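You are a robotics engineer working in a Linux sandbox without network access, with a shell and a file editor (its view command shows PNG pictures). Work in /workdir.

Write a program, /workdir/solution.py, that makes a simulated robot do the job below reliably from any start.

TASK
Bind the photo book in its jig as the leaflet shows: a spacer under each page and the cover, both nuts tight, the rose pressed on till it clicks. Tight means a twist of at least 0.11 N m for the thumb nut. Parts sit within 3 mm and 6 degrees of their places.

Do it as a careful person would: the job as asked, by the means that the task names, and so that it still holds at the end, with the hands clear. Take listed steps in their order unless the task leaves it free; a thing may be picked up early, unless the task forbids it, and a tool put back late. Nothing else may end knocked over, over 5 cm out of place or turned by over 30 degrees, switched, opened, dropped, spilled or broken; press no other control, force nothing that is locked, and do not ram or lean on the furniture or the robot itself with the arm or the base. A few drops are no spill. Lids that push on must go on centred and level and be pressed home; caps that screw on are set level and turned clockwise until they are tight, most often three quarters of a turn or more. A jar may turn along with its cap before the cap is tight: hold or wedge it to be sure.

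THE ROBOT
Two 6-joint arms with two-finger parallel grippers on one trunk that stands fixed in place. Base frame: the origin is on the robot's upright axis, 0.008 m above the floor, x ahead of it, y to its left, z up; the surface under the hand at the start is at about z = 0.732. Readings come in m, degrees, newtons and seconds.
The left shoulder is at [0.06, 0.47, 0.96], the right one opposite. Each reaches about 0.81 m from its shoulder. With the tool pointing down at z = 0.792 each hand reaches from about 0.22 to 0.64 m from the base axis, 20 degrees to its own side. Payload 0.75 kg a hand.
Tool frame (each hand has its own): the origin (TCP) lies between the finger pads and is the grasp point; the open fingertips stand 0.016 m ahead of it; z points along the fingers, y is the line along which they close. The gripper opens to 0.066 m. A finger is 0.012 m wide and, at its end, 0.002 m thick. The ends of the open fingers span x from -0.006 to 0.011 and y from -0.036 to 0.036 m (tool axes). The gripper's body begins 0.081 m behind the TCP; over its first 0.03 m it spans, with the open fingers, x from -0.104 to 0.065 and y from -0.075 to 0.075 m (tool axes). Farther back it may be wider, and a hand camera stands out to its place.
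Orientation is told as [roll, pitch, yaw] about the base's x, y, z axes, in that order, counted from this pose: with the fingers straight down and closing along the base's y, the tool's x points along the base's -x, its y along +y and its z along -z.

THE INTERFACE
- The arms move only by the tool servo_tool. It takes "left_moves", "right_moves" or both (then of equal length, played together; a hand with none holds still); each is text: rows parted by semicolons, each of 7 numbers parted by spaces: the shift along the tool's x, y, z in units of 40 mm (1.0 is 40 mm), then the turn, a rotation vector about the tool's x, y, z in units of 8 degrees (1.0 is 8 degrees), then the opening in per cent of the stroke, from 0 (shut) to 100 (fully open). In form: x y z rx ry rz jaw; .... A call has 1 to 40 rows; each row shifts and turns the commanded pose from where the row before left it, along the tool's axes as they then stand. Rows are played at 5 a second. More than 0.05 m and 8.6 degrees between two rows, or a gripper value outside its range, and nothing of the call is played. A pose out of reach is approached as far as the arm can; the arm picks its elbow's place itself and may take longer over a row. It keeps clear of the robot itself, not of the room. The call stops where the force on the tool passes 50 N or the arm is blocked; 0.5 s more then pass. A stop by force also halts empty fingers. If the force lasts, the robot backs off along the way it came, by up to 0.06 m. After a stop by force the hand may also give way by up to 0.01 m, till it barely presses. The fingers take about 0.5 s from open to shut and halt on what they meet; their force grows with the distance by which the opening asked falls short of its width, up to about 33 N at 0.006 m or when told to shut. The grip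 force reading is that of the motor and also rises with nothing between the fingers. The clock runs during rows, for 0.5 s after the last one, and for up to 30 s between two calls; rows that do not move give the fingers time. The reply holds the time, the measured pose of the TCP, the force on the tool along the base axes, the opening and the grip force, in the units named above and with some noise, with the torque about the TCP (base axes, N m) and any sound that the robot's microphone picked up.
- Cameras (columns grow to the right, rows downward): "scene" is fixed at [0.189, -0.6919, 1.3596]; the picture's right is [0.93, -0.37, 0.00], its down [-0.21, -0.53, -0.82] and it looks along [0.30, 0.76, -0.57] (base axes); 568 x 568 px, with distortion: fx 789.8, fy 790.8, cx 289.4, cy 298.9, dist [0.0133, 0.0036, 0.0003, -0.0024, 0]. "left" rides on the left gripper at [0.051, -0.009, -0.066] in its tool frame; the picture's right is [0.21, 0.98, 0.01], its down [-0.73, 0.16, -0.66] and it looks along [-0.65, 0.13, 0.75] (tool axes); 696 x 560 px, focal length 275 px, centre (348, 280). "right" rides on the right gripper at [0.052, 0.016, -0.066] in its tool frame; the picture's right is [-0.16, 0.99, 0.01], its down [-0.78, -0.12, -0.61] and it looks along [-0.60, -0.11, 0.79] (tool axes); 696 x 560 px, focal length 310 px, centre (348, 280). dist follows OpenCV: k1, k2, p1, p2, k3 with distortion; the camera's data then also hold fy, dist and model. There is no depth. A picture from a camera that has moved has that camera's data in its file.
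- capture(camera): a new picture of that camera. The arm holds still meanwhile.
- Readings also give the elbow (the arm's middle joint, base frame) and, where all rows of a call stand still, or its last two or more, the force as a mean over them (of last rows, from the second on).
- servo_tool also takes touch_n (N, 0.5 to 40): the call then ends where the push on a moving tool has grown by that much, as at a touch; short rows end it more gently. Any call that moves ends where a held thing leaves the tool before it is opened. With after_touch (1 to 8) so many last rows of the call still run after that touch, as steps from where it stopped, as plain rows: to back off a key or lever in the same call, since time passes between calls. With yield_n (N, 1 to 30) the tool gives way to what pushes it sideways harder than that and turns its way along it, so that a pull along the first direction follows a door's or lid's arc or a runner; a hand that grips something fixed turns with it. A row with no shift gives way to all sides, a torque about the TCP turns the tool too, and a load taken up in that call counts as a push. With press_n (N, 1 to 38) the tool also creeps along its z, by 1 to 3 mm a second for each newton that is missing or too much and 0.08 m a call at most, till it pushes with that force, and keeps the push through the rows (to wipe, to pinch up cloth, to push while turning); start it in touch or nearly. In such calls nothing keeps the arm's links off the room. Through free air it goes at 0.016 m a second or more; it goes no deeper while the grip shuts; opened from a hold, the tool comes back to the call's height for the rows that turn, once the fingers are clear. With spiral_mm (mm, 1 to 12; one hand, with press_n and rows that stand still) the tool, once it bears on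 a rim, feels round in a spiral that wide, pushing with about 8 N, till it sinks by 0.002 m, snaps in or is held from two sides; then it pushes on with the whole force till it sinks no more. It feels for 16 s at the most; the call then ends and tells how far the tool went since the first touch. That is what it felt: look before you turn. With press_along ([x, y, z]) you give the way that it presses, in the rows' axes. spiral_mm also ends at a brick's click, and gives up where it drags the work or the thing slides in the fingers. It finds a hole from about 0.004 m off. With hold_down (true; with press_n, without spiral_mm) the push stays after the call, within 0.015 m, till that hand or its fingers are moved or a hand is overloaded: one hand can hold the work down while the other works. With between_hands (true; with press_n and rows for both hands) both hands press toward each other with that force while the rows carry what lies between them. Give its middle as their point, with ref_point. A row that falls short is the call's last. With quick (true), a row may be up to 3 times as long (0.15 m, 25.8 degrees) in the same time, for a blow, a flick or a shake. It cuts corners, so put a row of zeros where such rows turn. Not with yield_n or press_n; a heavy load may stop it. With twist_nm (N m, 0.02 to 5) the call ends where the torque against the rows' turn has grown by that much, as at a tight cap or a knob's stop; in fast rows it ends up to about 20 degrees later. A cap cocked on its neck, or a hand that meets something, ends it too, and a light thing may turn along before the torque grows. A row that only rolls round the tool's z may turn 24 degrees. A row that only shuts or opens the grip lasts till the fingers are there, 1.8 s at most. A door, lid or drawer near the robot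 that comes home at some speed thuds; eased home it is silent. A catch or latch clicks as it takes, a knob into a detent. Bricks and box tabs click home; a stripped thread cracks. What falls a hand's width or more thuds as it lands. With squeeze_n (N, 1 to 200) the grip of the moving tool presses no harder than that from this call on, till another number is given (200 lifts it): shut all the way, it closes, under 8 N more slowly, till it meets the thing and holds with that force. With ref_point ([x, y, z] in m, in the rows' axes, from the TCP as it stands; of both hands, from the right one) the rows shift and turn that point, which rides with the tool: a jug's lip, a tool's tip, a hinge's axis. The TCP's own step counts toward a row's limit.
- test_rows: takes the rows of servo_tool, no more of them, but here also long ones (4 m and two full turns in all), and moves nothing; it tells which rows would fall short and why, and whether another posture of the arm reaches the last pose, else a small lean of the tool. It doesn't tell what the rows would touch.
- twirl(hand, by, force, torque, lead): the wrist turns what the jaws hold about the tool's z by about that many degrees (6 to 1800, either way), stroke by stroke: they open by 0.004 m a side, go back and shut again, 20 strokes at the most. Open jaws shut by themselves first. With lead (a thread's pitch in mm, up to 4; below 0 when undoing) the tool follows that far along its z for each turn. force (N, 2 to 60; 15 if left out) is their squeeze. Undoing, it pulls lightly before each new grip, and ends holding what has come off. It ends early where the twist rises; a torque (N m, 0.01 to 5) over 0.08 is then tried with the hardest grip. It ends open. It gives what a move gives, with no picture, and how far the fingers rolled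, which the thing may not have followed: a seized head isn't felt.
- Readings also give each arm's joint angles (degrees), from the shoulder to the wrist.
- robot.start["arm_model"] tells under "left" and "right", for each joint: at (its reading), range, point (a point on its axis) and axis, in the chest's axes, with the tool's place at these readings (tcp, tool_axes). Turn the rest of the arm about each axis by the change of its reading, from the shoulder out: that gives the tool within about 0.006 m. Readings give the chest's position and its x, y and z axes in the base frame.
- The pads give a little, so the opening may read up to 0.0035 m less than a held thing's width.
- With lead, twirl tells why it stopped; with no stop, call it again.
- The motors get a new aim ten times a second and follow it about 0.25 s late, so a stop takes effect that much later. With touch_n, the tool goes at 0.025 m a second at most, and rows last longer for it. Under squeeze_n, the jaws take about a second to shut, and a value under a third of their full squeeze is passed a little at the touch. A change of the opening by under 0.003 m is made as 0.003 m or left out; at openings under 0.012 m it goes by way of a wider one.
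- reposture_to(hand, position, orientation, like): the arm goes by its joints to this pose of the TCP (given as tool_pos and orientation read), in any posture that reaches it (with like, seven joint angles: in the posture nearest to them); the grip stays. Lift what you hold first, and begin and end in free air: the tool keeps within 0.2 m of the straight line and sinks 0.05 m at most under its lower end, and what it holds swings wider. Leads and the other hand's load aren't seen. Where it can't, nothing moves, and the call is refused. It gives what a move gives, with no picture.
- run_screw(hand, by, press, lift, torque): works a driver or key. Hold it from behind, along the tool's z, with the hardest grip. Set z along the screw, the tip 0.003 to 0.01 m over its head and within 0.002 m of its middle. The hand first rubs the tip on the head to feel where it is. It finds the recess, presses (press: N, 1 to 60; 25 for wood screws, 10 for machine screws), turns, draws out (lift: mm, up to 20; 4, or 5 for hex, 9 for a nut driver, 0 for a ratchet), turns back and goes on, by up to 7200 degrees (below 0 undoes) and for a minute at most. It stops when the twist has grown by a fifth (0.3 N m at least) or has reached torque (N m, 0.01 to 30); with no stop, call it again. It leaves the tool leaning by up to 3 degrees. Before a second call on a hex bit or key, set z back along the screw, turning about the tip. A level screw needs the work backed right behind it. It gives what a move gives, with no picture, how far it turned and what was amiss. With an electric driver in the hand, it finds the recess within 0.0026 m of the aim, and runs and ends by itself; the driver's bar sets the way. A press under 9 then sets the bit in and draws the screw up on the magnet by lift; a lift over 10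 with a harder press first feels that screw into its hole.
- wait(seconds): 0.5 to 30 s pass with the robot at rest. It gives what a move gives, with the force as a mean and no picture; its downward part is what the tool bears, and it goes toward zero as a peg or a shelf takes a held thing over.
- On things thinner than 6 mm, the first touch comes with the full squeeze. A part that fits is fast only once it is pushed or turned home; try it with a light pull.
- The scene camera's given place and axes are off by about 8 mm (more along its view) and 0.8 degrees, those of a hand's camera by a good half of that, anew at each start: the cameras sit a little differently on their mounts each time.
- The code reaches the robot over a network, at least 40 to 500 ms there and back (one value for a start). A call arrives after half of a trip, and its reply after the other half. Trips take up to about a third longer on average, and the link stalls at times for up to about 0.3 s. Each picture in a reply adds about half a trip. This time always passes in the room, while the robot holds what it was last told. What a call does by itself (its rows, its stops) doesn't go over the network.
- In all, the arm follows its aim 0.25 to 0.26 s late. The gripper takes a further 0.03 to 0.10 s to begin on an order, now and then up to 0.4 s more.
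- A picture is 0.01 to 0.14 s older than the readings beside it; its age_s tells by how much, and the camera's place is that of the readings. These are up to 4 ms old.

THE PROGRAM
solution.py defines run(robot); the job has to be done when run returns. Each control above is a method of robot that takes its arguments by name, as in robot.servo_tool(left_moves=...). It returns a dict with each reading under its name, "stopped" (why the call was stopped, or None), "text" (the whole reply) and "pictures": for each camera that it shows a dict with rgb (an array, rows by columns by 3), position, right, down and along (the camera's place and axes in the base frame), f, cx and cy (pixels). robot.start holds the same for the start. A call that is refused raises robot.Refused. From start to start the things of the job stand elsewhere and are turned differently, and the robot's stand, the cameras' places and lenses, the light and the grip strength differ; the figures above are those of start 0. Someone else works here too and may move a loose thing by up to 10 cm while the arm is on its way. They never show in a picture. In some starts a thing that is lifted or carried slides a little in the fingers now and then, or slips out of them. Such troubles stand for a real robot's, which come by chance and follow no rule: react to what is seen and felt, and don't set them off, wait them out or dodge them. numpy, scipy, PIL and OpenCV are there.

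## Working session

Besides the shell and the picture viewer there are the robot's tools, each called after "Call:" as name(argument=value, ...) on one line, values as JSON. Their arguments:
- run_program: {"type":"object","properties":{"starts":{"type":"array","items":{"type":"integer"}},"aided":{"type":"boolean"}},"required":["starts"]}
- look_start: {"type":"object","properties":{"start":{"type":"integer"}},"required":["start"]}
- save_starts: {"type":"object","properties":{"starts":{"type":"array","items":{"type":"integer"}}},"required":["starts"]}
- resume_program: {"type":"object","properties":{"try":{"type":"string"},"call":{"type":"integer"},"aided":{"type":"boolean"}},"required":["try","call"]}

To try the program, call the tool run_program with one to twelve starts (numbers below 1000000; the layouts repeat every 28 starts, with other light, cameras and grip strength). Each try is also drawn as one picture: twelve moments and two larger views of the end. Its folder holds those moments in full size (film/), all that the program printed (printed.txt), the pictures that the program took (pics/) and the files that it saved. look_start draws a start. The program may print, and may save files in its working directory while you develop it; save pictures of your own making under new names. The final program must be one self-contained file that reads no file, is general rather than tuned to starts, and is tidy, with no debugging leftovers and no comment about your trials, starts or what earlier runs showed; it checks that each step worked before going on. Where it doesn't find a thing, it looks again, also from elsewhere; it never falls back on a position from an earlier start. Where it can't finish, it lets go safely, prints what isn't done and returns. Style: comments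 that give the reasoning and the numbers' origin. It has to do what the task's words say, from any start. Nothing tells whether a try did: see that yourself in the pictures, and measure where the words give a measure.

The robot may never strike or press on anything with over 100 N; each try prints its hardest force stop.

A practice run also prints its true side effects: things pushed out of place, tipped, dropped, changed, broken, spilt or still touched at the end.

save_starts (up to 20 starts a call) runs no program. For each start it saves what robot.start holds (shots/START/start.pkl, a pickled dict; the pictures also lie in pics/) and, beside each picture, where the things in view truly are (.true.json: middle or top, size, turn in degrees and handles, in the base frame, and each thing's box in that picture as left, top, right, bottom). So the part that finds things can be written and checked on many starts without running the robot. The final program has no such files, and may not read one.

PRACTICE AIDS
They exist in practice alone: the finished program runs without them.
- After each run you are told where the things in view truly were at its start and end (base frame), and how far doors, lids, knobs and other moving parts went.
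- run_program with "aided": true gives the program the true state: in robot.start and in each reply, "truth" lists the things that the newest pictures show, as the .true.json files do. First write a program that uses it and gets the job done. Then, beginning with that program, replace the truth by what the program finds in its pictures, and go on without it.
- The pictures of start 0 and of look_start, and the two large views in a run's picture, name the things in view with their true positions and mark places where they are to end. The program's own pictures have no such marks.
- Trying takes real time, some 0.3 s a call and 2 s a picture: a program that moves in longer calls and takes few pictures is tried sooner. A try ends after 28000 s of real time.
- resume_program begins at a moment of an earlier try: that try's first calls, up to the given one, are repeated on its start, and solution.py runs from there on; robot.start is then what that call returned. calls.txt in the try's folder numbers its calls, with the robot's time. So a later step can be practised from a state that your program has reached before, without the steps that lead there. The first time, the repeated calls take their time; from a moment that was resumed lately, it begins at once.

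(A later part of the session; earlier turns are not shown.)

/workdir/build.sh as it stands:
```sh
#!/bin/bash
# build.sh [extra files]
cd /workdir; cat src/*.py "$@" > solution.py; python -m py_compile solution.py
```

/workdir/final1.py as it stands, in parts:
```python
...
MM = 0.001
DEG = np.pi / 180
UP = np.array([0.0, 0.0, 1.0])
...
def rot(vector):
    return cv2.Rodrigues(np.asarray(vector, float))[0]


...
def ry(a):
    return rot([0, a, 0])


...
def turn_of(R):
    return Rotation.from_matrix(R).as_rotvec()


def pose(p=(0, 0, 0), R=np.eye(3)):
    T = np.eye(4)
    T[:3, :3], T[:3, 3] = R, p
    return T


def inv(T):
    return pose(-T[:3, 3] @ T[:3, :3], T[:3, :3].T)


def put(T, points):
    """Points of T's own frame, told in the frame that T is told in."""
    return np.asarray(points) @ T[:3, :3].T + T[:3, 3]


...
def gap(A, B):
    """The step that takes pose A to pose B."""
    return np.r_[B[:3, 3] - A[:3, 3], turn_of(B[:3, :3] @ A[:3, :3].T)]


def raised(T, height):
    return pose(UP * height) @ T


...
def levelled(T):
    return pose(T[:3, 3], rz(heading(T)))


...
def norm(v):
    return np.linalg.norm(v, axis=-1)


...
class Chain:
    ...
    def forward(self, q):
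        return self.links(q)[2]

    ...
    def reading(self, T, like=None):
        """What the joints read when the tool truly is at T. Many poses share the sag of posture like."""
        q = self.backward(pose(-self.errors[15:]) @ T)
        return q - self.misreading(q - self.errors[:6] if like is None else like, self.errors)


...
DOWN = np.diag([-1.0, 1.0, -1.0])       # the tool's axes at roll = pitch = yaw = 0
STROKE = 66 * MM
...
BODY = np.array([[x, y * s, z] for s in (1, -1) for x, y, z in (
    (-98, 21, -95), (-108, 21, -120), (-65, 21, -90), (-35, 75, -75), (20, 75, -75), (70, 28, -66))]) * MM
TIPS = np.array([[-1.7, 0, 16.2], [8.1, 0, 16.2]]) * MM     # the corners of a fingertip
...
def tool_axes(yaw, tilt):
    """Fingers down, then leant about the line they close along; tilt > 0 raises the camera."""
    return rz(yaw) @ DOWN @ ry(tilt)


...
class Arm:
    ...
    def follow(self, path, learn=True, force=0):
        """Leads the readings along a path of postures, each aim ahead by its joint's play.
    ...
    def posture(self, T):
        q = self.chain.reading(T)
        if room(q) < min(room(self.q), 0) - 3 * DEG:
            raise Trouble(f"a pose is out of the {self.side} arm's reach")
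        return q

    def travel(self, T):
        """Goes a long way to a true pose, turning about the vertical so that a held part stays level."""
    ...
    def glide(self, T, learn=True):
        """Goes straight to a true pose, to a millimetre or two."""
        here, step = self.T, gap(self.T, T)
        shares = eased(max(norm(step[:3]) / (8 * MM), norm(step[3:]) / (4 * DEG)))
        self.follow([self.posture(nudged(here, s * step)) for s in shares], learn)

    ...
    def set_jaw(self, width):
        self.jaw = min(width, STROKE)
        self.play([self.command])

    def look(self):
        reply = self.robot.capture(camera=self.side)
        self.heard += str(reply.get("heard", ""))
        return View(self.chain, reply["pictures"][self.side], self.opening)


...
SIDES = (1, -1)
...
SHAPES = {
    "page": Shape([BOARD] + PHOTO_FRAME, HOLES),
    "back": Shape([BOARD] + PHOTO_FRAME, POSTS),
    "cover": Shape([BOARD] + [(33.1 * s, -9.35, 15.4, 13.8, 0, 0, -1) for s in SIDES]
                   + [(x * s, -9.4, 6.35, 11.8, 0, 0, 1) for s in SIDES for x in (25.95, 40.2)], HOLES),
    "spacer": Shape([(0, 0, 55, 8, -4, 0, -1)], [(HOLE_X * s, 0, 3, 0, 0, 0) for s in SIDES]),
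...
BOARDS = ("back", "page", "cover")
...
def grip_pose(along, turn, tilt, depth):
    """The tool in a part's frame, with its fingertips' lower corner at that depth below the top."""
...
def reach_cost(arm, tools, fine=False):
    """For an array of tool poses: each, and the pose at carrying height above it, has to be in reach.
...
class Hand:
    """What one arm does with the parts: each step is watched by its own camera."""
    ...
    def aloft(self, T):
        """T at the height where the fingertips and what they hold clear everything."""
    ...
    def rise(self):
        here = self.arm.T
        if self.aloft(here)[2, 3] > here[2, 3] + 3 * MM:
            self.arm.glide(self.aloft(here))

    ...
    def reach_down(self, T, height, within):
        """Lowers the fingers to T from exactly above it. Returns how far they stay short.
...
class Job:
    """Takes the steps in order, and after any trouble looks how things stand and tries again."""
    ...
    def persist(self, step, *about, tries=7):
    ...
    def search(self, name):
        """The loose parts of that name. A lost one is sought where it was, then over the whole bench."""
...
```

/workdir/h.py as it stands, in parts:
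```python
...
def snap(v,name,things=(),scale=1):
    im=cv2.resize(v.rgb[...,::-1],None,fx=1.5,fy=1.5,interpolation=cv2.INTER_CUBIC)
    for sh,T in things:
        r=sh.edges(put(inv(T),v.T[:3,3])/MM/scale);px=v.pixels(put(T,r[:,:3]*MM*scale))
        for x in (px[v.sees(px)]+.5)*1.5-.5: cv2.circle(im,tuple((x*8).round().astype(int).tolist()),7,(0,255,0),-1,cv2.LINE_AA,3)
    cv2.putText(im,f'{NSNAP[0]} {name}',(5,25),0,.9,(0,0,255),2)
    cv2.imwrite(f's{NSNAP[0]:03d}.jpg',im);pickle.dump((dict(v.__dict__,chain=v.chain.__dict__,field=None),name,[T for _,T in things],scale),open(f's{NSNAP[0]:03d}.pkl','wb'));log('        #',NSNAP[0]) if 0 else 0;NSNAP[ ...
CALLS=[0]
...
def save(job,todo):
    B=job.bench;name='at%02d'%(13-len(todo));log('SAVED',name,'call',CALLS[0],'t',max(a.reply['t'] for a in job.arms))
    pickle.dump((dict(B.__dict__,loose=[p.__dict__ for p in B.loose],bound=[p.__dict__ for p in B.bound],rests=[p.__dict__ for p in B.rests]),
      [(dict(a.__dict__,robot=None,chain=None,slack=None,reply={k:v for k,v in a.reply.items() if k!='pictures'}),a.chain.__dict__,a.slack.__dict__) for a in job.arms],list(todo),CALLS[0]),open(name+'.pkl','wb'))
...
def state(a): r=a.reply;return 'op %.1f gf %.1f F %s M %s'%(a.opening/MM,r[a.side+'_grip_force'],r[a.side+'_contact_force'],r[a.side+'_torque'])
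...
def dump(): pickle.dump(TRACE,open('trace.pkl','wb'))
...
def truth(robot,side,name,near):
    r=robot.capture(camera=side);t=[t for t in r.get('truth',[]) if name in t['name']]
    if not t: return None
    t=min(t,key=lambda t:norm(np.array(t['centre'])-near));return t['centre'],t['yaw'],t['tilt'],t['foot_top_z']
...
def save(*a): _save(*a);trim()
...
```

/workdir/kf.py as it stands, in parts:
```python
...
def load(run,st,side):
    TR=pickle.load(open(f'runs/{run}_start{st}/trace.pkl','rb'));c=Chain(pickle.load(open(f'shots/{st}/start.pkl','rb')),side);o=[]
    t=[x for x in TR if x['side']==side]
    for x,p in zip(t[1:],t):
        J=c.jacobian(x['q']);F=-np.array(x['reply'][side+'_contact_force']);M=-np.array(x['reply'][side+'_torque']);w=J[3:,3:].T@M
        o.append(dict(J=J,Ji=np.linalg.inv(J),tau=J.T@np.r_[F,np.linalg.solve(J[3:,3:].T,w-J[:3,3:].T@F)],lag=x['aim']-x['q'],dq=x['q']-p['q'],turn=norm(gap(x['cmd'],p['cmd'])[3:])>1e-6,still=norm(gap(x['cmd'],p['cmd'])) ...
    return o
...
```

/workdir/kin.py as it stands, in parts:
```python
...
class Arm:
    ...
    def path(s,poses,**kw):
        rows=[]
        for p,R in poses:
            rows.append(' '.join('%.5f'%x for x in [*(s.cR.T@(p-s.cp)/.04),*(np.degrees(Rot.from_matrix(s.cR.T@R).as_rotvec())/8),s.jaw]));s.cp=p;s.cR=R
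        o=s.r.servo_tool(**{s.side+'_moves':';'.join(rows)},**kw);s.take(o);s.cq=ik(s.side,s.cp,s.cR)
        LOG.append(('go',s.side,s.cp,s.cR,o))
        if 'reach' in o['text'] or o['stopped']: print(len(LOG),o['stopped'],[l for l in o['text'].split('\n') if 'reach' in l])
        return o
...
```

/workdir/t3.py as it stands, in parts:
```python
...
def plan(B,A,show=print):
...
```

```bash
cd /workdir && cat > x2.py <<'E'

import re,pickle
def run(robot):
    r=robot.start
    T0=pose(r['left_tool_pos'],Rotation.from_euler('xyz',r['left_orientation'],degrees=True).as_matrix()@DOWN)
    def rows(poses,j):
        out=[];A=T0
        for B in poses:
            m=inv(A)@B;A=B
            out.append(' '.join('%.5f'%n for n in [*m[:3,3]/.04,*turn_of(m[:3,:3])/DEG/8,j]))
        return ';'.join(out)
    res=[]
    def first_bad(R,z,xs,j):
        pre=[pose([.33,.18,.9],DOWN),pose([.33,.18,.9],rot(turn_of(R@DOWN.T)/2)@DOWN),pose([.36,.18,z],R)]
        t=robot.test_rows(left_moves=rows(pre+[pose([x,.18,z],R) for x in xs],j))['text']
        m=re.search(r'\(row (\d+): ([^;]*)',t)
        return (int(m[1])-4,m[2]) if m else (None,t)
    cases=[(y,t,0,.77,j) for y in (0,) for t in (0,10,20,30,40,50,60) for j in (0,100)]
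    cases+=[(y,t,0,.77,30) for y in (-170,-135,-90,-60,-30,-10,30,60) for t in (-10,0,20,40)]
    cases+=[(-170,t,0,.77,30) for t in (-20,-30,-40,-50,-60)]
    cases+=[(-90,20,ro,.77,j) for ro in (10,20,30,40) for j in (0,100)]
    cases+=[(0,t,0,z,30) for t in (0,40) for z in (.72,.75,.8,.83,.86,.89)]
    for y,t,ro,z,j in cases:
        R=ry(ro*DEG)@tool_axes(y*DEG,t*DEG)
        xs=np.arange(.35,0,-.01);k,why=first_bad(R,z,xs,j)
        if k is None or k<0: print(y,t,ro,z,j,k,why[:80]);continue
        xs=xs[k]+np.arange(.012,-.003,-.0005);k,why=first_bad(R,z,xs,j)
        if k is None or k<0: print(y,t,ro,z,j,k,why[:80]);continue
        T=pose([xs[k],.18,z],R);P=put(T,np.r_[BODY,TIPS])
        print(y,t,ro,z,j,'x %.1f'%(xs[k]/MM),'body %.1f'%(P[:12,0].min()/MM),P[:12,0].argmin()%6,'tips %.1f'%(P[12:,0].min()/MM),'' if 'body' in why else why)
        res.append((y,t,ro,z,j,T,why))
    pickle.dump(res,open('/workdir/keepout.pkl','wb'))
E
cat final1.py x2.py > solution.py
python - <<'E'
import glob,json,os
out=[]
for d in glob.glob('/workdir/shots/*'):
    xs={}
    for f in glob.glob(d+'/**/*.true.json',recursive=True):
        try: J=json.load(open(f))
        except Exception: continue
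        J=J if isinstance(J,list) else J.get('things',J.get('truth',[]))
        for t in J:
            n=t['name'];c=t.get('centre')
            k='board' if ('page' in n or 'cover' in n) else 'spacer' if 'spacer' in n else 'round' if ('nut' in n or 'rose button' in n) else None
            if k and c: xs[k]=min(xs.get(k,9),c[0])
    s=int(os.path.basename(d));out.append((xs.get('board',9),s,s%28,xs))
print(len(out))
for o in sorted(out,key=lambda o:o[:2])[:16]: print(o[1:])
E
ls runs | awk -F'start' '{ if ($2%28==13) print $0 }'
```

```text
23
(13, 13, {'spacer': 0.252, 'board': 0.222, 'round': 0.348})
(41, 13, {'spacer': 0.252, 'board': 0.222, 'round': 0.348})
(69, 13, {'spacer': 0.252, 'board': 0.222, 'round': 0.348})
(15, 15, {'spacer': 0.291, 'board': 0.291, 'round': 0.482})
(14, 14, {'spacer': 0.266, 'board': 0.302, 'round': 0.528})
(0, 0, {'spacer': 0.301, 'board': 0.31, 'round': 0.574})
(28, 0, {'spacer': 0.301, 'board': 0.31, 'round': 0.574})
(1, 1, {'spacer': 0.304, 'board': 0.312, 'round': 0.564})
(3, 3, {'spacer': 0.271, 'board': 0.312, 'round': 0.424})
(31, 3, {'spacer': 0.271, 'board': 0.312, 'round': 0.424})
(59, 3, {'spacer': 0.271, 'board': 0.312, 'round': 0.424})
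(5, 5, {'spacer': 0.32, 'board': 0.317, 'round': 0.273})
(4, 4, {'spacer': 0.308, 'board': 0.323, 'round': 0.24})
(9, 9, {'spacer': 0.34, 'board': 0.331, 'round': 0.551})
(17, 17, {'spacer': 0.287, 'board': 0.339, 'round': 0.262})
(2, 2, {'spacer': 0.345, 'board': 0.341, 'round': 0.575})
012_start13
032_start13
033_start13
033_start41
040_start125
041_start125
042_start125
043_start125
044_start125
045_start125
046_start153
048_start153
052_start716085
053_start716085
054_start716085
```

Call:
resume_program(try="052_start716085", call=127)

```text
start 716085: the program ran to its end; ended at 378 s after 138 calls; force stops 0; side effects: none; picture: runs/055_start716085/film.png
truly, at the start (base frame, m): spacer strip middle [0.264, 0.041, 0.752], turned -9.0 degrees; book page middle [0.222, 0.186, 0.752], turned -99.0 degrees; spacer strip middle [0.265, -0.011, 0.752], turned 9.0 degrees; book page middle [0.3, 0.174, 0.752], turned 84.0 degrees; spacer strip middle [0.262, -0.057, 0.752], turned -16.0 degrees; book page middle [0.297, -0.274, 0.753], turned 115.0 degrees; spacer strip middle [0.252, -0.093, 0.75], turned 0.0 degrees; book page middle [0.384, -0.248, 0.753], turned 95.0 degrees; spacer strip middle [0.253, -0.144, 0.747], turned -1.0 degrees; book cover middle [0.389, 0.158, 0.753], turned 67.0 degrees; thumb nut middle [0.513, 0.004, 0.745], turned -11.0 degrees; thumb nut middle [0.524, -0.131, 0.745], turned 80.0 degrees; rose button middle [0.348, -0.111, 0.747], turned -11.0 degrees; board rest middle [0.303, 0.173, 0.744], turned -103.0 degrees; board rest middle [0.283, -0.027, 0.744], turned 1.0 degrees; dress form middle [0.291, 0.308, 0.755], turned -72.0 degrees
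truly, at the end (base frame, m): spacer strip middle [0.264, 0.041, 0.752], turned -10.0 degrees; book page middle [0.222, 0.186, 0.752], turned -99.0 degrees; spacer strip middle [0.265, -0.011, 0.752], turned 9.0 degrees; book page middle [0.52, 0.104, 0.742], turned -60.0 degrees; spacer strip middle [0.262, -0.057, 0.752], turned -16.0 degrees; book page middle [0.297, -0.274, 0.753], turned 115.0 degrees; spacer strip middle [0.433, -0.046, 0.744], turned -86.0 degrees; book page middle [0.384, -0.248, 0.753], turned 95.0 degrees; spacer strip middle [0.253, -0.144, 0.747], turned -1.0 degrees; book cover middle [0.389, 0.158, 0.753], turned 67.0 degrees; thumb nut middle [0.513, 0.004, 0.745], turned -11.0 degrees; thumb nut middle [0.524, -0.131, 0.745], turned 80.0 degrees; rose button middle [0.348, -0.111, 0.747], turned -11.0 degrees; board rest middle [0.303, 0.173, 0.744], turned -103.0 degrees; dress form middle [0.291, 0.308, 0.755], turned -72.0 degrees; rose pot middle [0.34, 0.318, 0.754], turned -83.0 degrees
truly, parts that move: pink mailer left inner wall turns from 90 (shut) to 0 (open) degrees: -0 at the start, -0 to -0 on the way, -0 at the end; pink mailer left front ear turns from 90 (shut) to 0 (open) degrees: -0 at the start, -0 to -0 on the way, -0 at the end; pink mailer left outer wall turns from 90 (shut) to 0 (open) degrees: -0 at the start, -0 to -0 on the way, -0 at the end
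0 0 0.77 30 x 281.0 body 165.4 1 tips 283.8 
-135 40 0 0.77 30 x 302.5 body 174.6 1 tips 308.9 
-90 -10 0 0.77 30 x 232.5 body 157.5 3 tips 232.5 
-90 0 0 0.77 30 x 232.5 body 157.5 3 tips 232.5 
-90 20 0 0.77 30 x 232.5 body 157.5 3 tips 232.5 
-90 40 0 0.77 30 x 248.5 body 173.5 3 tips 248.5 
-60 -10 0 0.77 30 x 240.5 body 159.2 4 tips 237.9 
-60 0 0 0.77 30 x 238.5 body 163.5 4 tips 234.4 
-60 20 0 0.77 30 x 229.5 body 168.0 4 tips 222.9 
-60 40 0 0.77 30 x 219.0 body 170.5 4 tips 210.7 
-30 -10 0 0.77 30 x 235.5 body 151.9 5 tips 231.0 
-30 0 0 0.77 30 x 225.5 body 150.9 5 tips 218.5 
-30 20 0 0.77 30 x 209.5 body 158.1 5 tips 198.1 
-30 40 0 0.77 30 x 202.5 body 178.8 5 tips 188.1 
-10 -10 0 0.77 30 x 241.5 body 157.5 5 tips 236.4 
-10 0 0 0.77 30 x 210.0 body 136.2 5 tips 202.0 
-10 20 0 0.77 30 x 194.0 body 146.6 5 tips 181.0 
-10 40 0 0.77 30 x 194.0 body 178.1 5 tips 177.6 
30 -10 0 0.77 30 x 231.5 body 147.9 5 tips 227.0 
30 0 0 0.77 30 x 225.0 body 150.4 5 tips 218.0 
30 20 0 0.77 30 x 208.5 body 157.1 5 tips 197.1 
30 40 0 0.77 30 x 201.0 body 177.3 5 tips 186.6 
60 -10 0 0.77 30 x 240.0 body 158.7 4 tips 237.4 
60 0 0 0.77 30 x 237.0 body 162.0 4 tips 232.9 
60 20 0 0.77 30 x 229.0 body 167.5 4 tips 222.4 
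60 40 0 0.77 30 x 218.0 body 169.5 4 tips 209.7 
-170 -20 0 0.77 30 x 191.0 body 127.8 1 tips 184.0 
-170 -30 0 0.77 30 x 186.0 body 145.6 0 tips 176.6 
-170 -40 0 0.77 30 x 186.5 body 169.1 0 tips 175.0 
-170 -50 0 0.77 30 x 187.0 body 193.0 0 tips 173.7 
-170 -60 0 0.77 30 x 191.5 body 220.6 0 tips 176.8 
-90 20 10 0.77 0 x 224.0 body 160.3 3 tips 221.3 
-90 20 10 0.77 100 x 224.0 body 160.3 3 tips 221.3 
-90 20 20 0.77 0 x 218.0 body 167.5 3 tips 212.6 
-90 20 20 0.77 100 x 218.0 body 167.5 3 tips 212.6 
-90 20 30 0.77 0 x 210.0 body 174.3 3 tips 202.1 
-90 20 30 0.77 100 x 210.0 body 174.3 3 tips 202.1 
-90 20 40 0.77 0 x 210.0 body 190.2 3 tips 199.8 
-90 20 40 0.77 100 x 210.0 body 190.2 3 tips 199.8 
0 0 0 0.72 30 x 237.0 body 167.0 5 tips 228.9 
0 0 0 0.75 30 x 235.5 body 165.5 5 tips 227.4 
0 0 0 0.8 30 x 190.5 body 120.5 5 tips 182.4 
0 0 0 0.83 30 x 184.5 body 114.5 5 tips 176.4 
0 0 0 0.86 30 None every row is in reach
0 0 0 0.89 30 None every row is in reach
0 40 0 0.72 30 x 170.0 body 158.8 5 tips 153.4 
0 40 0 0.75 30 x 177.0 body 165.8 5 tips 160.4 
0 40 0 0.8 30 x 190.0 body 178.8 5 tips 173.4 
0 40 0 0.83 30 x 190.0 body 178.8 5 tips 173.4 
0 40 0 0.86 30 None every row is in reach
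0 40 0 0.89 30 None every row is in reach
```

```bash
cd /workdir && head -24 runs/055_start716085/printed.txt; ls runs/048_start153 | head -20; grep -n -A14 "^... shove" runs/048_start153/log.txt runs/045_start125/log.txt 2>/dev/null| cut -c1-170 | head -70; sed -n 1,54p src/f_parts.py
```

```text
0 0 0 0.77 0 x 200.0 body 130.0 5 tips 191.9 
0 0 0 0.77 100 x 200.0 body 130.0 5 tips 191.9 
0 10 0 0.77 0 x 192.0 body 134.5 5 tips 181.2 
0 10 0 0.77 100 x 192.0 body 134.5 5 tips 181.2 
0 20 0 0.77 0 x 185.5 body 142.3 5 tips 172.3 
0 20 0 0.77 100 x 185.5 body 142.3 5 tips 172.3 
0 30 0 0.77 0 x 185.0 body 157.4 5 tips 169.9 
0 30 0 0.77 100 x 185.0 body 157.4 5 tips 169.9 
0 40 0 0.77 0 x 189.0 body 177.8 5 tips 172.4 
0 40 0 0.77 100 x 189.0 body 177.8 5 tips 172.4 
0 50 0 0.77 0 x 190.0 body 195.6 5 tips 172.4 
0 50 0 0.77 100 x 190.0 body 195.6 5 tips 172.4 
0 60 0 0.77 0 x 190.0 body 212.2 5 tips 171.9 
0 60 0 0.77 100 x 190.0 body 212.2 5 tips 171.9 
-170 -10 0 0.77 30 x 200.0 body 112.1 1 tips 195.6 
-170 0 0 0.77 30 x 208.5 body 98.5 1 tips 206.8 
-170 20 0 0.77 30 x 311.0 body 167.0 1 tips 314.9 
-170 40 0 0.77 30 x 335.0 body 173.9 1 tips 344.0 
-135 -10 0 0.77 30 x 226.0 body 150.7 1 tips 222.8 
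-135 0 0 0.77 30 x 234.0 body 142.8 1 tips 232.8 
-135 20 0 0.77 30 x 281.0 body 165.4 1 tips 283.8 
-135 40 0 0.77 30 x 302.5 body 174.6 1 tips 308.9 
-90 -10 0 0.77 30 x 232.5 body 157.5 3 tips 232.5 
-90 0 0 0.77 30 x 232.5 body 157.5 3 tips 232.5 
# ------------------------------------------------------------------------------- parts

# The kit's nominal sizes in mm, measured from close pictures; its true scale is fitted.
# A flat part's frame lies in its top face, x along its length, y toward its holes.
HOLE_X, HOLE_Y, POST_TOP = 36, 20, 44.2
PEG_Y, PEG_HEIGHT = -8.05, 5
PETALS, PETALS_Z = 11.4, -4.5           # from any side the blossom looks as large as a disc of this radius
SIDES = (1, -1)
BOARD = (0, 0, 55, 29, -3, 0, 0)
PHOTO_FRAME = [(0, -10, 45, 15, 0, 4, 0)] + [(21.7 * s, -10, 19.05, 10.9, 4.05, 4.05, 1) for s in SIDES]
HOLES = [(HOLE_X * s, HOLE_Y, 2.9, 0, 0, 0) for s in SIDES]
POSTS = [(HOLE_X * s, HOLE_Y, r, low, top, 0) for s in SIDES
         for r, low, top in ((2.5, 0, 41), (1.5, POST_TOP, POST_TOP))]
SHAPES = {
    "page": Shape([BOARD] + PHOTO_FRAME, HOLES),
    "back": Shape([BOARD] + PHOTO_FRAME, POSTS),
    "cover": Shape([BOARD] + [(33.1 * s, -9.35, 15.4, 13.8, 0, 0, -1) for s in SIDES]
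                   + [(x * s, -9.4, 6.35, 11.8, 0, 0, 1) for s in SIDES for x in (25.95, 40.2)], HOLES),
    "spacer": Shape([(0, 0, 55, 8, -4, 0, -1)], [(HOLE_X * s, 0, 3, 0, 0, 0) for s in SIDES]),
    "nut": Shape([], [(0, 0, 9.35, -12, 0, 0), (0, 0, 2.55, 0, 0, 0)]),
    "rose": Shape([], [(0, 0, PETALS, PETALS_Z, PETALS_Z, -1)]),
}
JIG = Shape([(55 * s, 28 * t, 14, 14, -3, 2.8, 0) for s in SIDES for t in SIDES])
RAIL_TOP = 9.5                          # of the wooden rests that the flat parts lie on
LENGTH = {"back": 110, "page": 110, "cover": 110, "spacer": 110, "nut": 18.7, "rose": 20.6}
WIDTH = {"back": 58, "page": 58, "cover": 58, "spacer": 16, "nut": 18.7, "rose": 20.6}
THICKNESS = {"back": 3, "page": 3, "cover": 3, "spacer": 4, "nut": 12, "rose": 16}
BOARDS = ("back", "page", "cover")
ROUND = {"nut": 3.9, "rose": 1.7}       # how far short of their seats these stay when merely set on
HUES = {"pink": 342, "blue": 211, "yellow": 41, "green": 133}       # of the pages' frames, in degrees


class Part:
    """A part and where it was last seen. A page goes by its colour, any other part by its kind."""

    def __init__(self, name, T):
        self.name, self.kind, self.T = name, kind_of(name), T
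        self.lost, self.mishaps, self.shoves = False, 0, 0
        self.snags = []                 # where something held the fingers up beside it
        self.seat = np.eye(4)           # once it is bound: where it belongs, in the book's frame

    @property
    def leans(self):
        """On a long edge, so steeply that a finger would meet the mat before the part."""
        return self.kind == "spacer" and abs(self.T[2, 1]) > np.sin(17 * DEG)


def kind_of(name):
    return "page" if name in HUES else name


def overlap(kind, A, B):
    """Whether two poses are too near each other to be two parts of a kind. In the book, these are 7 mm apart."""
    return np.all(abs((inv(A) @ B)[:3, 3]) < np.array([LENGTH[kind] / 2, WIDTH[kind] * 0.7, THICKNESS[kind] + 1]) * MM)
```

```bash
cd /workdir && sed -n 200,409p src/i_hand.py | grep -v '#DBG'; cat ed.py; for r in runs/04*_start125 runs/04*_start153; do echo $r $(ls $r | wc -l); done
```

```text
        bench.hide_all_above(board, view)
        level = [0.4 * MM, 0.1 * DEG, 0.1 * DEG]

        def board_near(T):
            loosely = [2 * MM, 2 * MM, *level, DEG, 1e-4]
            return Fit([view], SHAPES[board.kind], T, bench.scale, loosely, (2.5, 1.5, 1, 0.7))

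        rough = board_near(board.T)
        if 0.12 < rough.quality < 0.75:
            # It is in view, but not just there: a stretched arm may be off by a centimetre.
            shifts = np.array(list(product(range(-10, 11, 2), range(-6, 7, 3), [0]))) * MM
            best = max((board_near(board.T @ pose(shift)) for shift in shifts), key=lambda f: f.quality)
            rough = best if best.matched > 0.72 and best.quality > rough.quality + 0.08 else rough
        if rough.quality < 0.6:
            return False
        bench.shift_book(levelled(rough.T @ inv(board.T) @ bench.book))
        if bench.bare_posts:
            # A board has 0.4 mm of play on the posts, so they are fitted by themselves as well.
            view.free = free
            bare = Shape([], [(x, y, r, max(low, bench.height), top, 0) for x, y, r, low, top, _ in POSTS
                              if np.sign(x) in bench.bare_posts])
            under = pose([*rough.T[:2, 3], bench.book[2, 3]], rz(heading(rough.T)))
            starts = [bench.book] + [pose(0.4 * MM * rz(k * 90 * DEG)[0]) @ under for k in range(4)]
            spread = [0.4 * MM, 0.4 * MM, 0.1 * MM, *level[1:], 0.4 * DEG, 1e-4]
            fine = max((Fit([view], bare, T, bench.scale, spread, (1, 0.7)) for T in starts), key=lambda f: f.quality)
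            if fine.quality > 0.6:
                bench.shift_book(levelled(fine.T))
                board.T = levelled(rough.T)
        return True

    def see_on_book(self, part):
        """Measures a part and the book under it from one picture. Tells whether the book was made out."""
        view = self.see_part(part)
        measured, seen = part.T, self.see_book(view)
        part.T = measured               # it does not shift again with the book
        return seen

    def thread(self, slant):
        """Sets the held part's holes over the posts, or the rose over its peg, and slides it down."""
        arm, bench, part, kind = self.arm, self.bench, self.part, self.part.kind
        holes = self.holes()
        way = ((PEG_HEIGHT if kind == "rose" else POST_TOP - bench.height) - ROUND.get(kind, 0)) * bench.mm
        enough = (1.6 if kind in ROUND else 3.8) * MM       # a board has to be past the tapered tips

        def tool(height):
            return raised(bench.place(kind) @ slant, way + height) @ inv(self.hold)

        def hover():
            arm.glide(tool(7 * MM))
            return self.see_book(self.see_hold())

        arm.travel(self.aloft(tool(0)))
        book_seen = hover()
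        for attempt in range(9):
            if attempt % 2:
                # The miss may have shifted the book. From in front, the part does not hide it.
                grip = inv(self.hold)
                aside = [-np.sign(grip[0, 0]) * 30 * MM - grip[0, 3], -WIDTH[kind] * MM - 12 * MM, 0]
                self.rise()
                arm.travel(self.toward(self.aloft(tool(0)), bench.book[:3, :3] @ aside))
                self.see_book(self.see_hold())
                arm.travel(self.aloft(tool(0)))
                book_seen = hover()
            above = pose(round_about(attempt // 2)) @ tool(2 * MM)
            arm.home_in(above, 0.5 * MM, put(self.hold, holes), height=1.2 * MM)
            # Short steps keep the push light, or it would tip the book. They slant inward,
            # since a hand that is held up gives way outward by a third of the step.
            inward, stalls = -rz(arm.q[0])[:, 0], 0
            while (height := arm.T[2, 3] - tool(0)[2, 3]) > -enough - 0.8 * MM:
                caught = height < -0.6 * MM
                if stalls >= (8 if caught else 4):
                    break
                step = min(2.5 * MM, max(1.2 * MM, 2 * MM - height))
                aim = inward * step / 3 + round_about(attempt // 2 + max(stalls - 1, 0) * caught)
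                arm.nudge(pose(aim) @ tool(min(height, 0) - step), learn=height > 1.5 * MM and not stalls)
                stalls += arm.T[2, 3] - tool(0)[2, 3] > height - 0.6 * MM
            # A nut that has caught the thread must not be drawn back, or the whole book comes with it.
            # So a push that surely overcomes the joints' friction settles whether it is on.
            for force in (1, 3) * (kind == "nut"):
                if arm.T[2, 3] > tool(-2.5 * MM)[2, 3]:
                    arm.bear_down(arm.posture(tool(-2 * MM)), force)
            self.see_book(self.see_hold())
            depths = (put(tool(0) @ self.hold, holes) - put(arm.T @ self.hold, holes))[:, 2]
            if depths.min() > enough:
                if kind not in ROUND:
                    self.lower(bench.place(kind) @ slant)
                self.let_go()
                self.see_on_book(part)
                part.lost = not bench.in_place(part)
                return
            if depths.max() < -4 * MM:
                raise Trouble("the posts stand higher than they did")
            lowest = arm.T
            if not hover() and book_seen and depths.max() > enough:
                arm.glide(lowest, learn=False)
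                self.let_go()
                part.lost = True
                raise Trouble("the part has jammed on one post, and the book came up with it")
        raise Trouble("the part did not go on")

    def turn_nut(self, nut, stroke):
        """Screws a nut down, stroke by stroke, and returns the twist (N m) that it bore at the end."""
        arm, bench = self.arm, self.bench
        width, middle = self.size(WIDTH, nut), [inv(stroke.grip)[:3, 3]]

        def tool(turn):
            return pose(nut.T[:3, 3], rz(turn)) @ stroke.grip

        def borne():
            """Less the readings' doubt. Pads that lean far slip from flat to flat, with one peak in a stroke."""
            return max(np.mean(twists[-3:]) - 3 * TWIST_DOUBT, twists[-1] / 3, np.mean(peaks[-10:]) - TWIST_DOUBT)

        twists, peaks, strays, book_seen = [0] * 3, [0] * 10, [], False
        arm.jaw = width + 12 * MM
        arm.travel(self.aloft(tool(stroke.first)))
        self.see_part(nut)
        arm.glide(raised(tool(stroke.first), 2 * MM))
        # The thread takes five turns; beyond eight something is amiss.
        for _ in range(int(8 * 360 * DEG / (stroke.first - stroke.last)) + 4):
            turn, seen_before = stroke.first, book_seen
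            book_seen = self.see_on_book(nut)
            if seen_before and not book_seen:
                raise Trouble("the book does not lie as it did")
            arm.home_in(tool(turn), 0.8 * MM, middle, 7)
            level = arm.T[2, 3] - tool(turn)[2, 3]
            if not -2.3 * MM < level < 4 * MM:          # the tips would scrape the cover, or barely hold
                arm.glide(raised(tool(turn), 2 * MM))
                continue
            arm.set_jaw(0)
            if abs(arm.opening - width) > 4 * MM:
                raise Trouble("the fingers did not close on the nut")
            peaks.append(0)
            while turn > stroke.last + 3 * DEG and borne() < TIGHT:
                off, snug = gap(raised(tool(turn), level), arm.T), max(twists[-5:]) > 0.07
                if not snug:
                    strays.append(norm(off[:2]))
                elif norm(off[:2]) > max(2 * MM, 1.3 * np.percentile(strays, 70)) and turn < stroke.first:
                    break               # farther off than on the free nut: the pads are rolling off it
                if off[2] > 2.5 * MM:
                    break               # lifted by 6 mm, the book would leave its jig
                # So the hand aims a little low and bears down, a stretched arm the most since it bobs
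                # the most. Small errors are left alone, so that joints which need not turn stay still.
                force = 2.3 / np.sin(min(arm.q[2], 75 * DEG)) ** 2 + np.clip(off[2] / MM, -1, 2)
                kept = np.r_[off[:2] * (1 if norm(off[:2]) < MM else 0.3), level - MM,
                             np.clip(off[3:5], -0.7 * DEG, 0.7 * DEG), 0]
                left = turn - stroke.last
                step = left / np.ceil(left / ((9 if snug else 25) * DEG))
                arm.follow([arm.posture(nudged(tool(turn - s * step), kept)) for s in (0.2, 0.5, 0.8, 1)], False, force)
                turn -= step
                twists.append(arm.twist())
                peaks[-1] = max(peaks[-1], twists[-1])
            arm.set_jaw(width + 12 * MM)
            if borne() >= TIGHT:
                break
            back = stroke.first - turn
            arm.follow([arm.posture(raised(tool(turn + s * back), MM)) for s in eased(back / (9 * DEG))])
        self.rise()
        self.see_on_book(nut)
        return borne()

    def press_rose(self, rose):
        """Presses on the rose with the shut fingertips, harder and harder until it snaps home."""
        arm = self.arm
        tilt = np.arcsin(arm.T[2, 0])
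        touch = grip_pose(0, heading(arm.T @ pose(R=ry(-tilt) @ DOWN)), tilt, 0)
        arm.travel(self.aloft(rose.T @ touch))
        self.see_part(rose)
        arm.set_jaw(0)
        arm.glide(raised(rose.T @ touch, 5 * MM))
        arm.home_in(raised(rose.T @ touch, 1.5 * MM), 0.8 * MM, TIPS)
        q = arm.posture(raised(rose.T @ touch, -MM))
        for force in range(1, 26, 3):           # with the joints' friction, that is short of the 50 N stop
            if "snap" not in arm.heard:
                arm.bear_down(q, force)
        self.rise()
        arm.set_jaw(STROKE)
        self.see_part(rose)

    def toward(self, T, shift):
        """T shifted that far, or as far that way as the arm reaches and stays as exact as it is at T."""
        poses = [pose(share * shift) @ T for share in (1, 0.75, 0.5, 0.25, 0)]
        q = np.array([self.arm.chain.reading(P) for P in poses])
        bent = q[:, 2] - min(q[-1, 2], STEADY_ELBOW) + 3 * DEG
        return poses[np.argmax(np.minimum(np.minimum(room(q), bent), DEG))]

    def look_over_posts(self, tool):
        """A picture from straight above the posts, with the hand turned as it is to work there."""
        across = self.bench.book[:3, 1]
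        shift = across * (across @ (self.bench.at(0, HOLE_Y, 0) - tool)[:3, 3])
        self.arm.jaw = STROKE
        self.arm.travel(self.toward(raised(self.aloft(tool), 15 * MM), shift))
        return self.arm.look()


def round_about(count):
    """No shift at first, then shifts of 0.7 mm, the tips' taper being 1 mm, in ever new directions."""
    return rz(count * 137 * DEG)[0] * 0.7 * MM * (count > 0)


def sub(f,a,b):
    f='/workdir/src/'+f+'.py' if '.' not in f else f
    s=open(f).read();assert s.count(a)==1,(f,a,s.count(a));open(f,'w').write(s.replace(a,b))
def cut(f,a,b,new):
    f='/workdir/src/'+f+'.py' if '.' not in f else f
    s=open(f).read();assert s.count(a)==1,(f,a,s.count(a));i=s.index(a);j=s.index(b,i+1) if b else len(s);open(f,'w').write(s[:i]+new+s[j:])
runs/040_start125 0
runs/041_start125 0
runs/042_start125 0
runs/043_start125 0
runs/044_start125 0
runs/045_start125 0
runs/046_start153 0
runs/048_start153 0
```

```bash
cd /workdir && cp -r src src_bak52 && cat > x3.py <<'E'

def drag(self,plan,force,deep,far,tilt=20,opening=50):
    arm,part,bench=self.arm,plan.part,self.bench
    top=SHAPES[part.kind].rows[:,2].max()*bench.mm
    tools=[levelled(part.T)@pose([0,-3*MM,top])@grip_pose(0,s*90*DEG,tilt*DEG,0) for s in SIDES]
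    tool=min(tools,key=lambda T:reach_cost(arm,T[None])[0])
    way=plan.shift/norm(plan.shift)*far*MM
    arm.jaw=opening*MM
    arm.travel(self.aloft(tool))
    arm.glide(raised(tool,15*MM))
    print('down',self.reach_down(raised(tool,MM),10*MM,2*MM)/MM,state(arm))
    for s in np.linspace(0,1,6):
        arm.follow([arm.posture(pose(s*way-UP*deep*MM)@tool)]*2,False,force)
        print(' ',s,gap(tool,arm.T)/U,state(arm))
    self.rise();arm.set_jaw(STROKE)
    print('truth',truth(arm.robot,arm.side,'page',part.T[:3,3]),truth(arm.robot,arm.side,'rest',part.T[:3,3]))
    snap(arm.look(),'after')
_l=Job.loosen
def loosen(self,*a): JOB[:]=[self];return _l(self,*a)
JOB=[];Job.loosen=loosen
def shove(self,plan):
    save(JOB[0],['x']*12);os.rename('at01.pkl','/workdir/pre716.pkl');print('CALLS',CALLS, self.arm.chain.errors[:6]/DEG)
    q=self.arm.chain.reading(plan.tool);print('true',plan.tool[:3,3]/MM,'read',self.arm.chain.forward(q)[:3,3]/MM,plan.part.T[:3,3]/MM,plan.cost)
    drag(self,plan,2,1,34)
    raise SystemExit
Hand.shove=shove
E
./build.sh h.py x3.py
```

```text
(no output)
```

Call:
run_program(starts=[716085], aided=true)

```text
start 716085: the program ran to its end; ended at 365 s after 150 calls; force stops 0; side effects: none; picture: runs/056_start716085/film.png
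truly, at the start (base frame, m): spacer strip middle [0.264, 0.041, 0.752], turned -9.0 degrees; book page middle [0.222, 0.186, 0.752], turned -99.0 degrees; spacer strip middle [0.265, -0.011, 0.752], turned 9.0 degrees; book page middle [0.3, 0.174, 0.752], turned 84.0 degrees; spacer strip middle [0.262, -0.057, 0.752], turned -16.0 degrees; book page middle [0.297, -0.274, 0.753], turned 115.0 degrees; spacer strip middle [0.252, -0.093, 0.75], turned 0.0 degrees; book page middle [0.384, -0.248, 0.753], turned 95.0 degrees; spacer strip middle [0.253, -0.144, 0.747], turned -1.0 degrees; book cover middle [0.389, 0.158, 0.753], turned 67.0 degrees; thumb nut middle [0.513, 0.004, 0.745], turned -11.0 degrees; thumb nut middle [0.524, -0.131, 0.745], turned 80.0 degrees; rose button middle [0.348, -0.111, 0.747], turned -11.0 degrees; board rest middle [0.303, 0.173, 0.744], turned -103.0 degrees; board rest middle [0.283, -0.027, 0.744], turned 1.0 degrees; dress form middle [0.291, 0.308, 0.755], turned -72.0 degrees
truly, at the end (base frame, m): spacer strip middle [0.264, 0.041, 0.752], turned -9.0 degrees; book page middle [0.248, 0.179, 0.752], turned -99.0 degrees; spacer strip middle [0.265, -0.011, 0.752], turned 9.0 degrees; book page middle [0.48, 0.116, 0.742], turned -61.0 degrees; spacer strip middle [0.262, -0.057, 0.752], turned -16.0 degrees; book page middle [0.297, -0.274, 0.753], turned 115.0 degrees; spacer strip middle [0.432, -0.046, 0.744], turned -86.0 degrees; book page middle [0.384, -0.248, 0.753], turned 95.0 degrees; spacer strip middle [0.253, -0.144, 0.747], turned -1.0 degrees; book cover middle [0.39, 0.157, 0.753], turned 67.0 degrees; thumb nut middle [0.513, 0.004, 0.745], turned -11.0 degrees; thumb nut middle [0.524, -0.131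, 0.745], turned 80.0 degrees; rose button middle [0.348, -0.111, 0.747], turned -11.0 degrees; board rest middle [0.304, 0.173, 0.744], turned -103.0 degrees; dress form middle [0.291, 0.308, 0.755], turned -72.0 degrees; rose pot middle [0.34, 0.318, 0.754], turned -83.0 degrees
truly, parts that move: pink mailer left inner wall turns from 90 (shut) to 0 (open) degrees: -0 at the start, -0 to -0 on the way, -0 at the end; pink mailer left front ear turns from 90 (shut) to 0 (open) degrees: -0 at the start, -0 to -0 on the way, -0 at the end; pink mailer left outer wall turns from 90 (shut) to 0 (open) degrees: -0 at the start, -0 to -0 on the way, -0 at the end
CALLS [129] [-0.27 -0.    0.51  2.59  0.91 -3.92]
true [193.15 191.89 763.61] read [194.95 181.59 763.79] [220.23 187.7  752.35] 95.11855817531946
down 0.6911035083906336 op 49.8 gf 0.0 F [1.5, -1.9, -3.4] M [-0.02, -0.05, -0.01]
  0.0 [-0.02 -0.03 -0.62  0.02 -0.16 -0.31] op 49.8 gf 0.1 F [4.0, -5.1, 6.7] M [0.3, 0.24, -0.19]
  0.2 [ 2.02 -1.09 -0.41  0.22  0.2  -0.42] op 49.8 gf 0.1 F [-7.0, 6.7, 6.1] M [0.11, 0.19, -0.05]
  0.4 [ 8.88 -2.81 -0.43  0.06  0.25 -0.44] op 49.8 gf 0.3 F [-7.2, 4.6, 6.8] M [0.01, 0.16, 0.04]
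  0.6000000000000001 [13.97 -3.92 -0.53  0.07  0.24 -0.32] op 49.8 gf 0.0 F [-10.1, 7.7, 9.3] M [-0.22, -0.11, 0.18]
  0.8 [22.46 -4.94 -0.43  0.08  0.14 -0.3 ] op 49.8 gf 0.1 F [-8.7, 6.5, 6.1] M [-0.21, -0.13, 0.17]
  1.0 [28.66 -5.85 -0.52  0.12  0.24 -0.38] op 49.8 gf 0.1 F [-8.9, 7.0, 6.3] M [-0.21, -0.15, 0.13]
truth ([0.248, 0.179, 0.752], -99.0, 0, [0.749, 0.756]) ([0.304, 0.173, 0.744], -103.0, 0, [0.739, 0.749])
```

```bash
cd /workdir && sed -i "s/    save(JOB\[0\].*/    pass/; s/drag(self,plan,2,1,34)/drag(self,plan,1,1,44)/" x3.py && cat >> x3.py <<'E'
def run(robot):
    job=Job(robot);job.persist(job.get_bearings,tries=3)
    p=min((p for p in job.bench.loose if p.kind in BOARDS),key=lambda p:p.T[0,3]);print(p.name)
    job.persist(job.mount,p.name,tries=2)
E
sed -i "s/        print(' ',s,gap/        if s in (0,1): print(' ',s,gap/" x3.py; ./build.sh h.py x3.py
```

```text
(no output)
```

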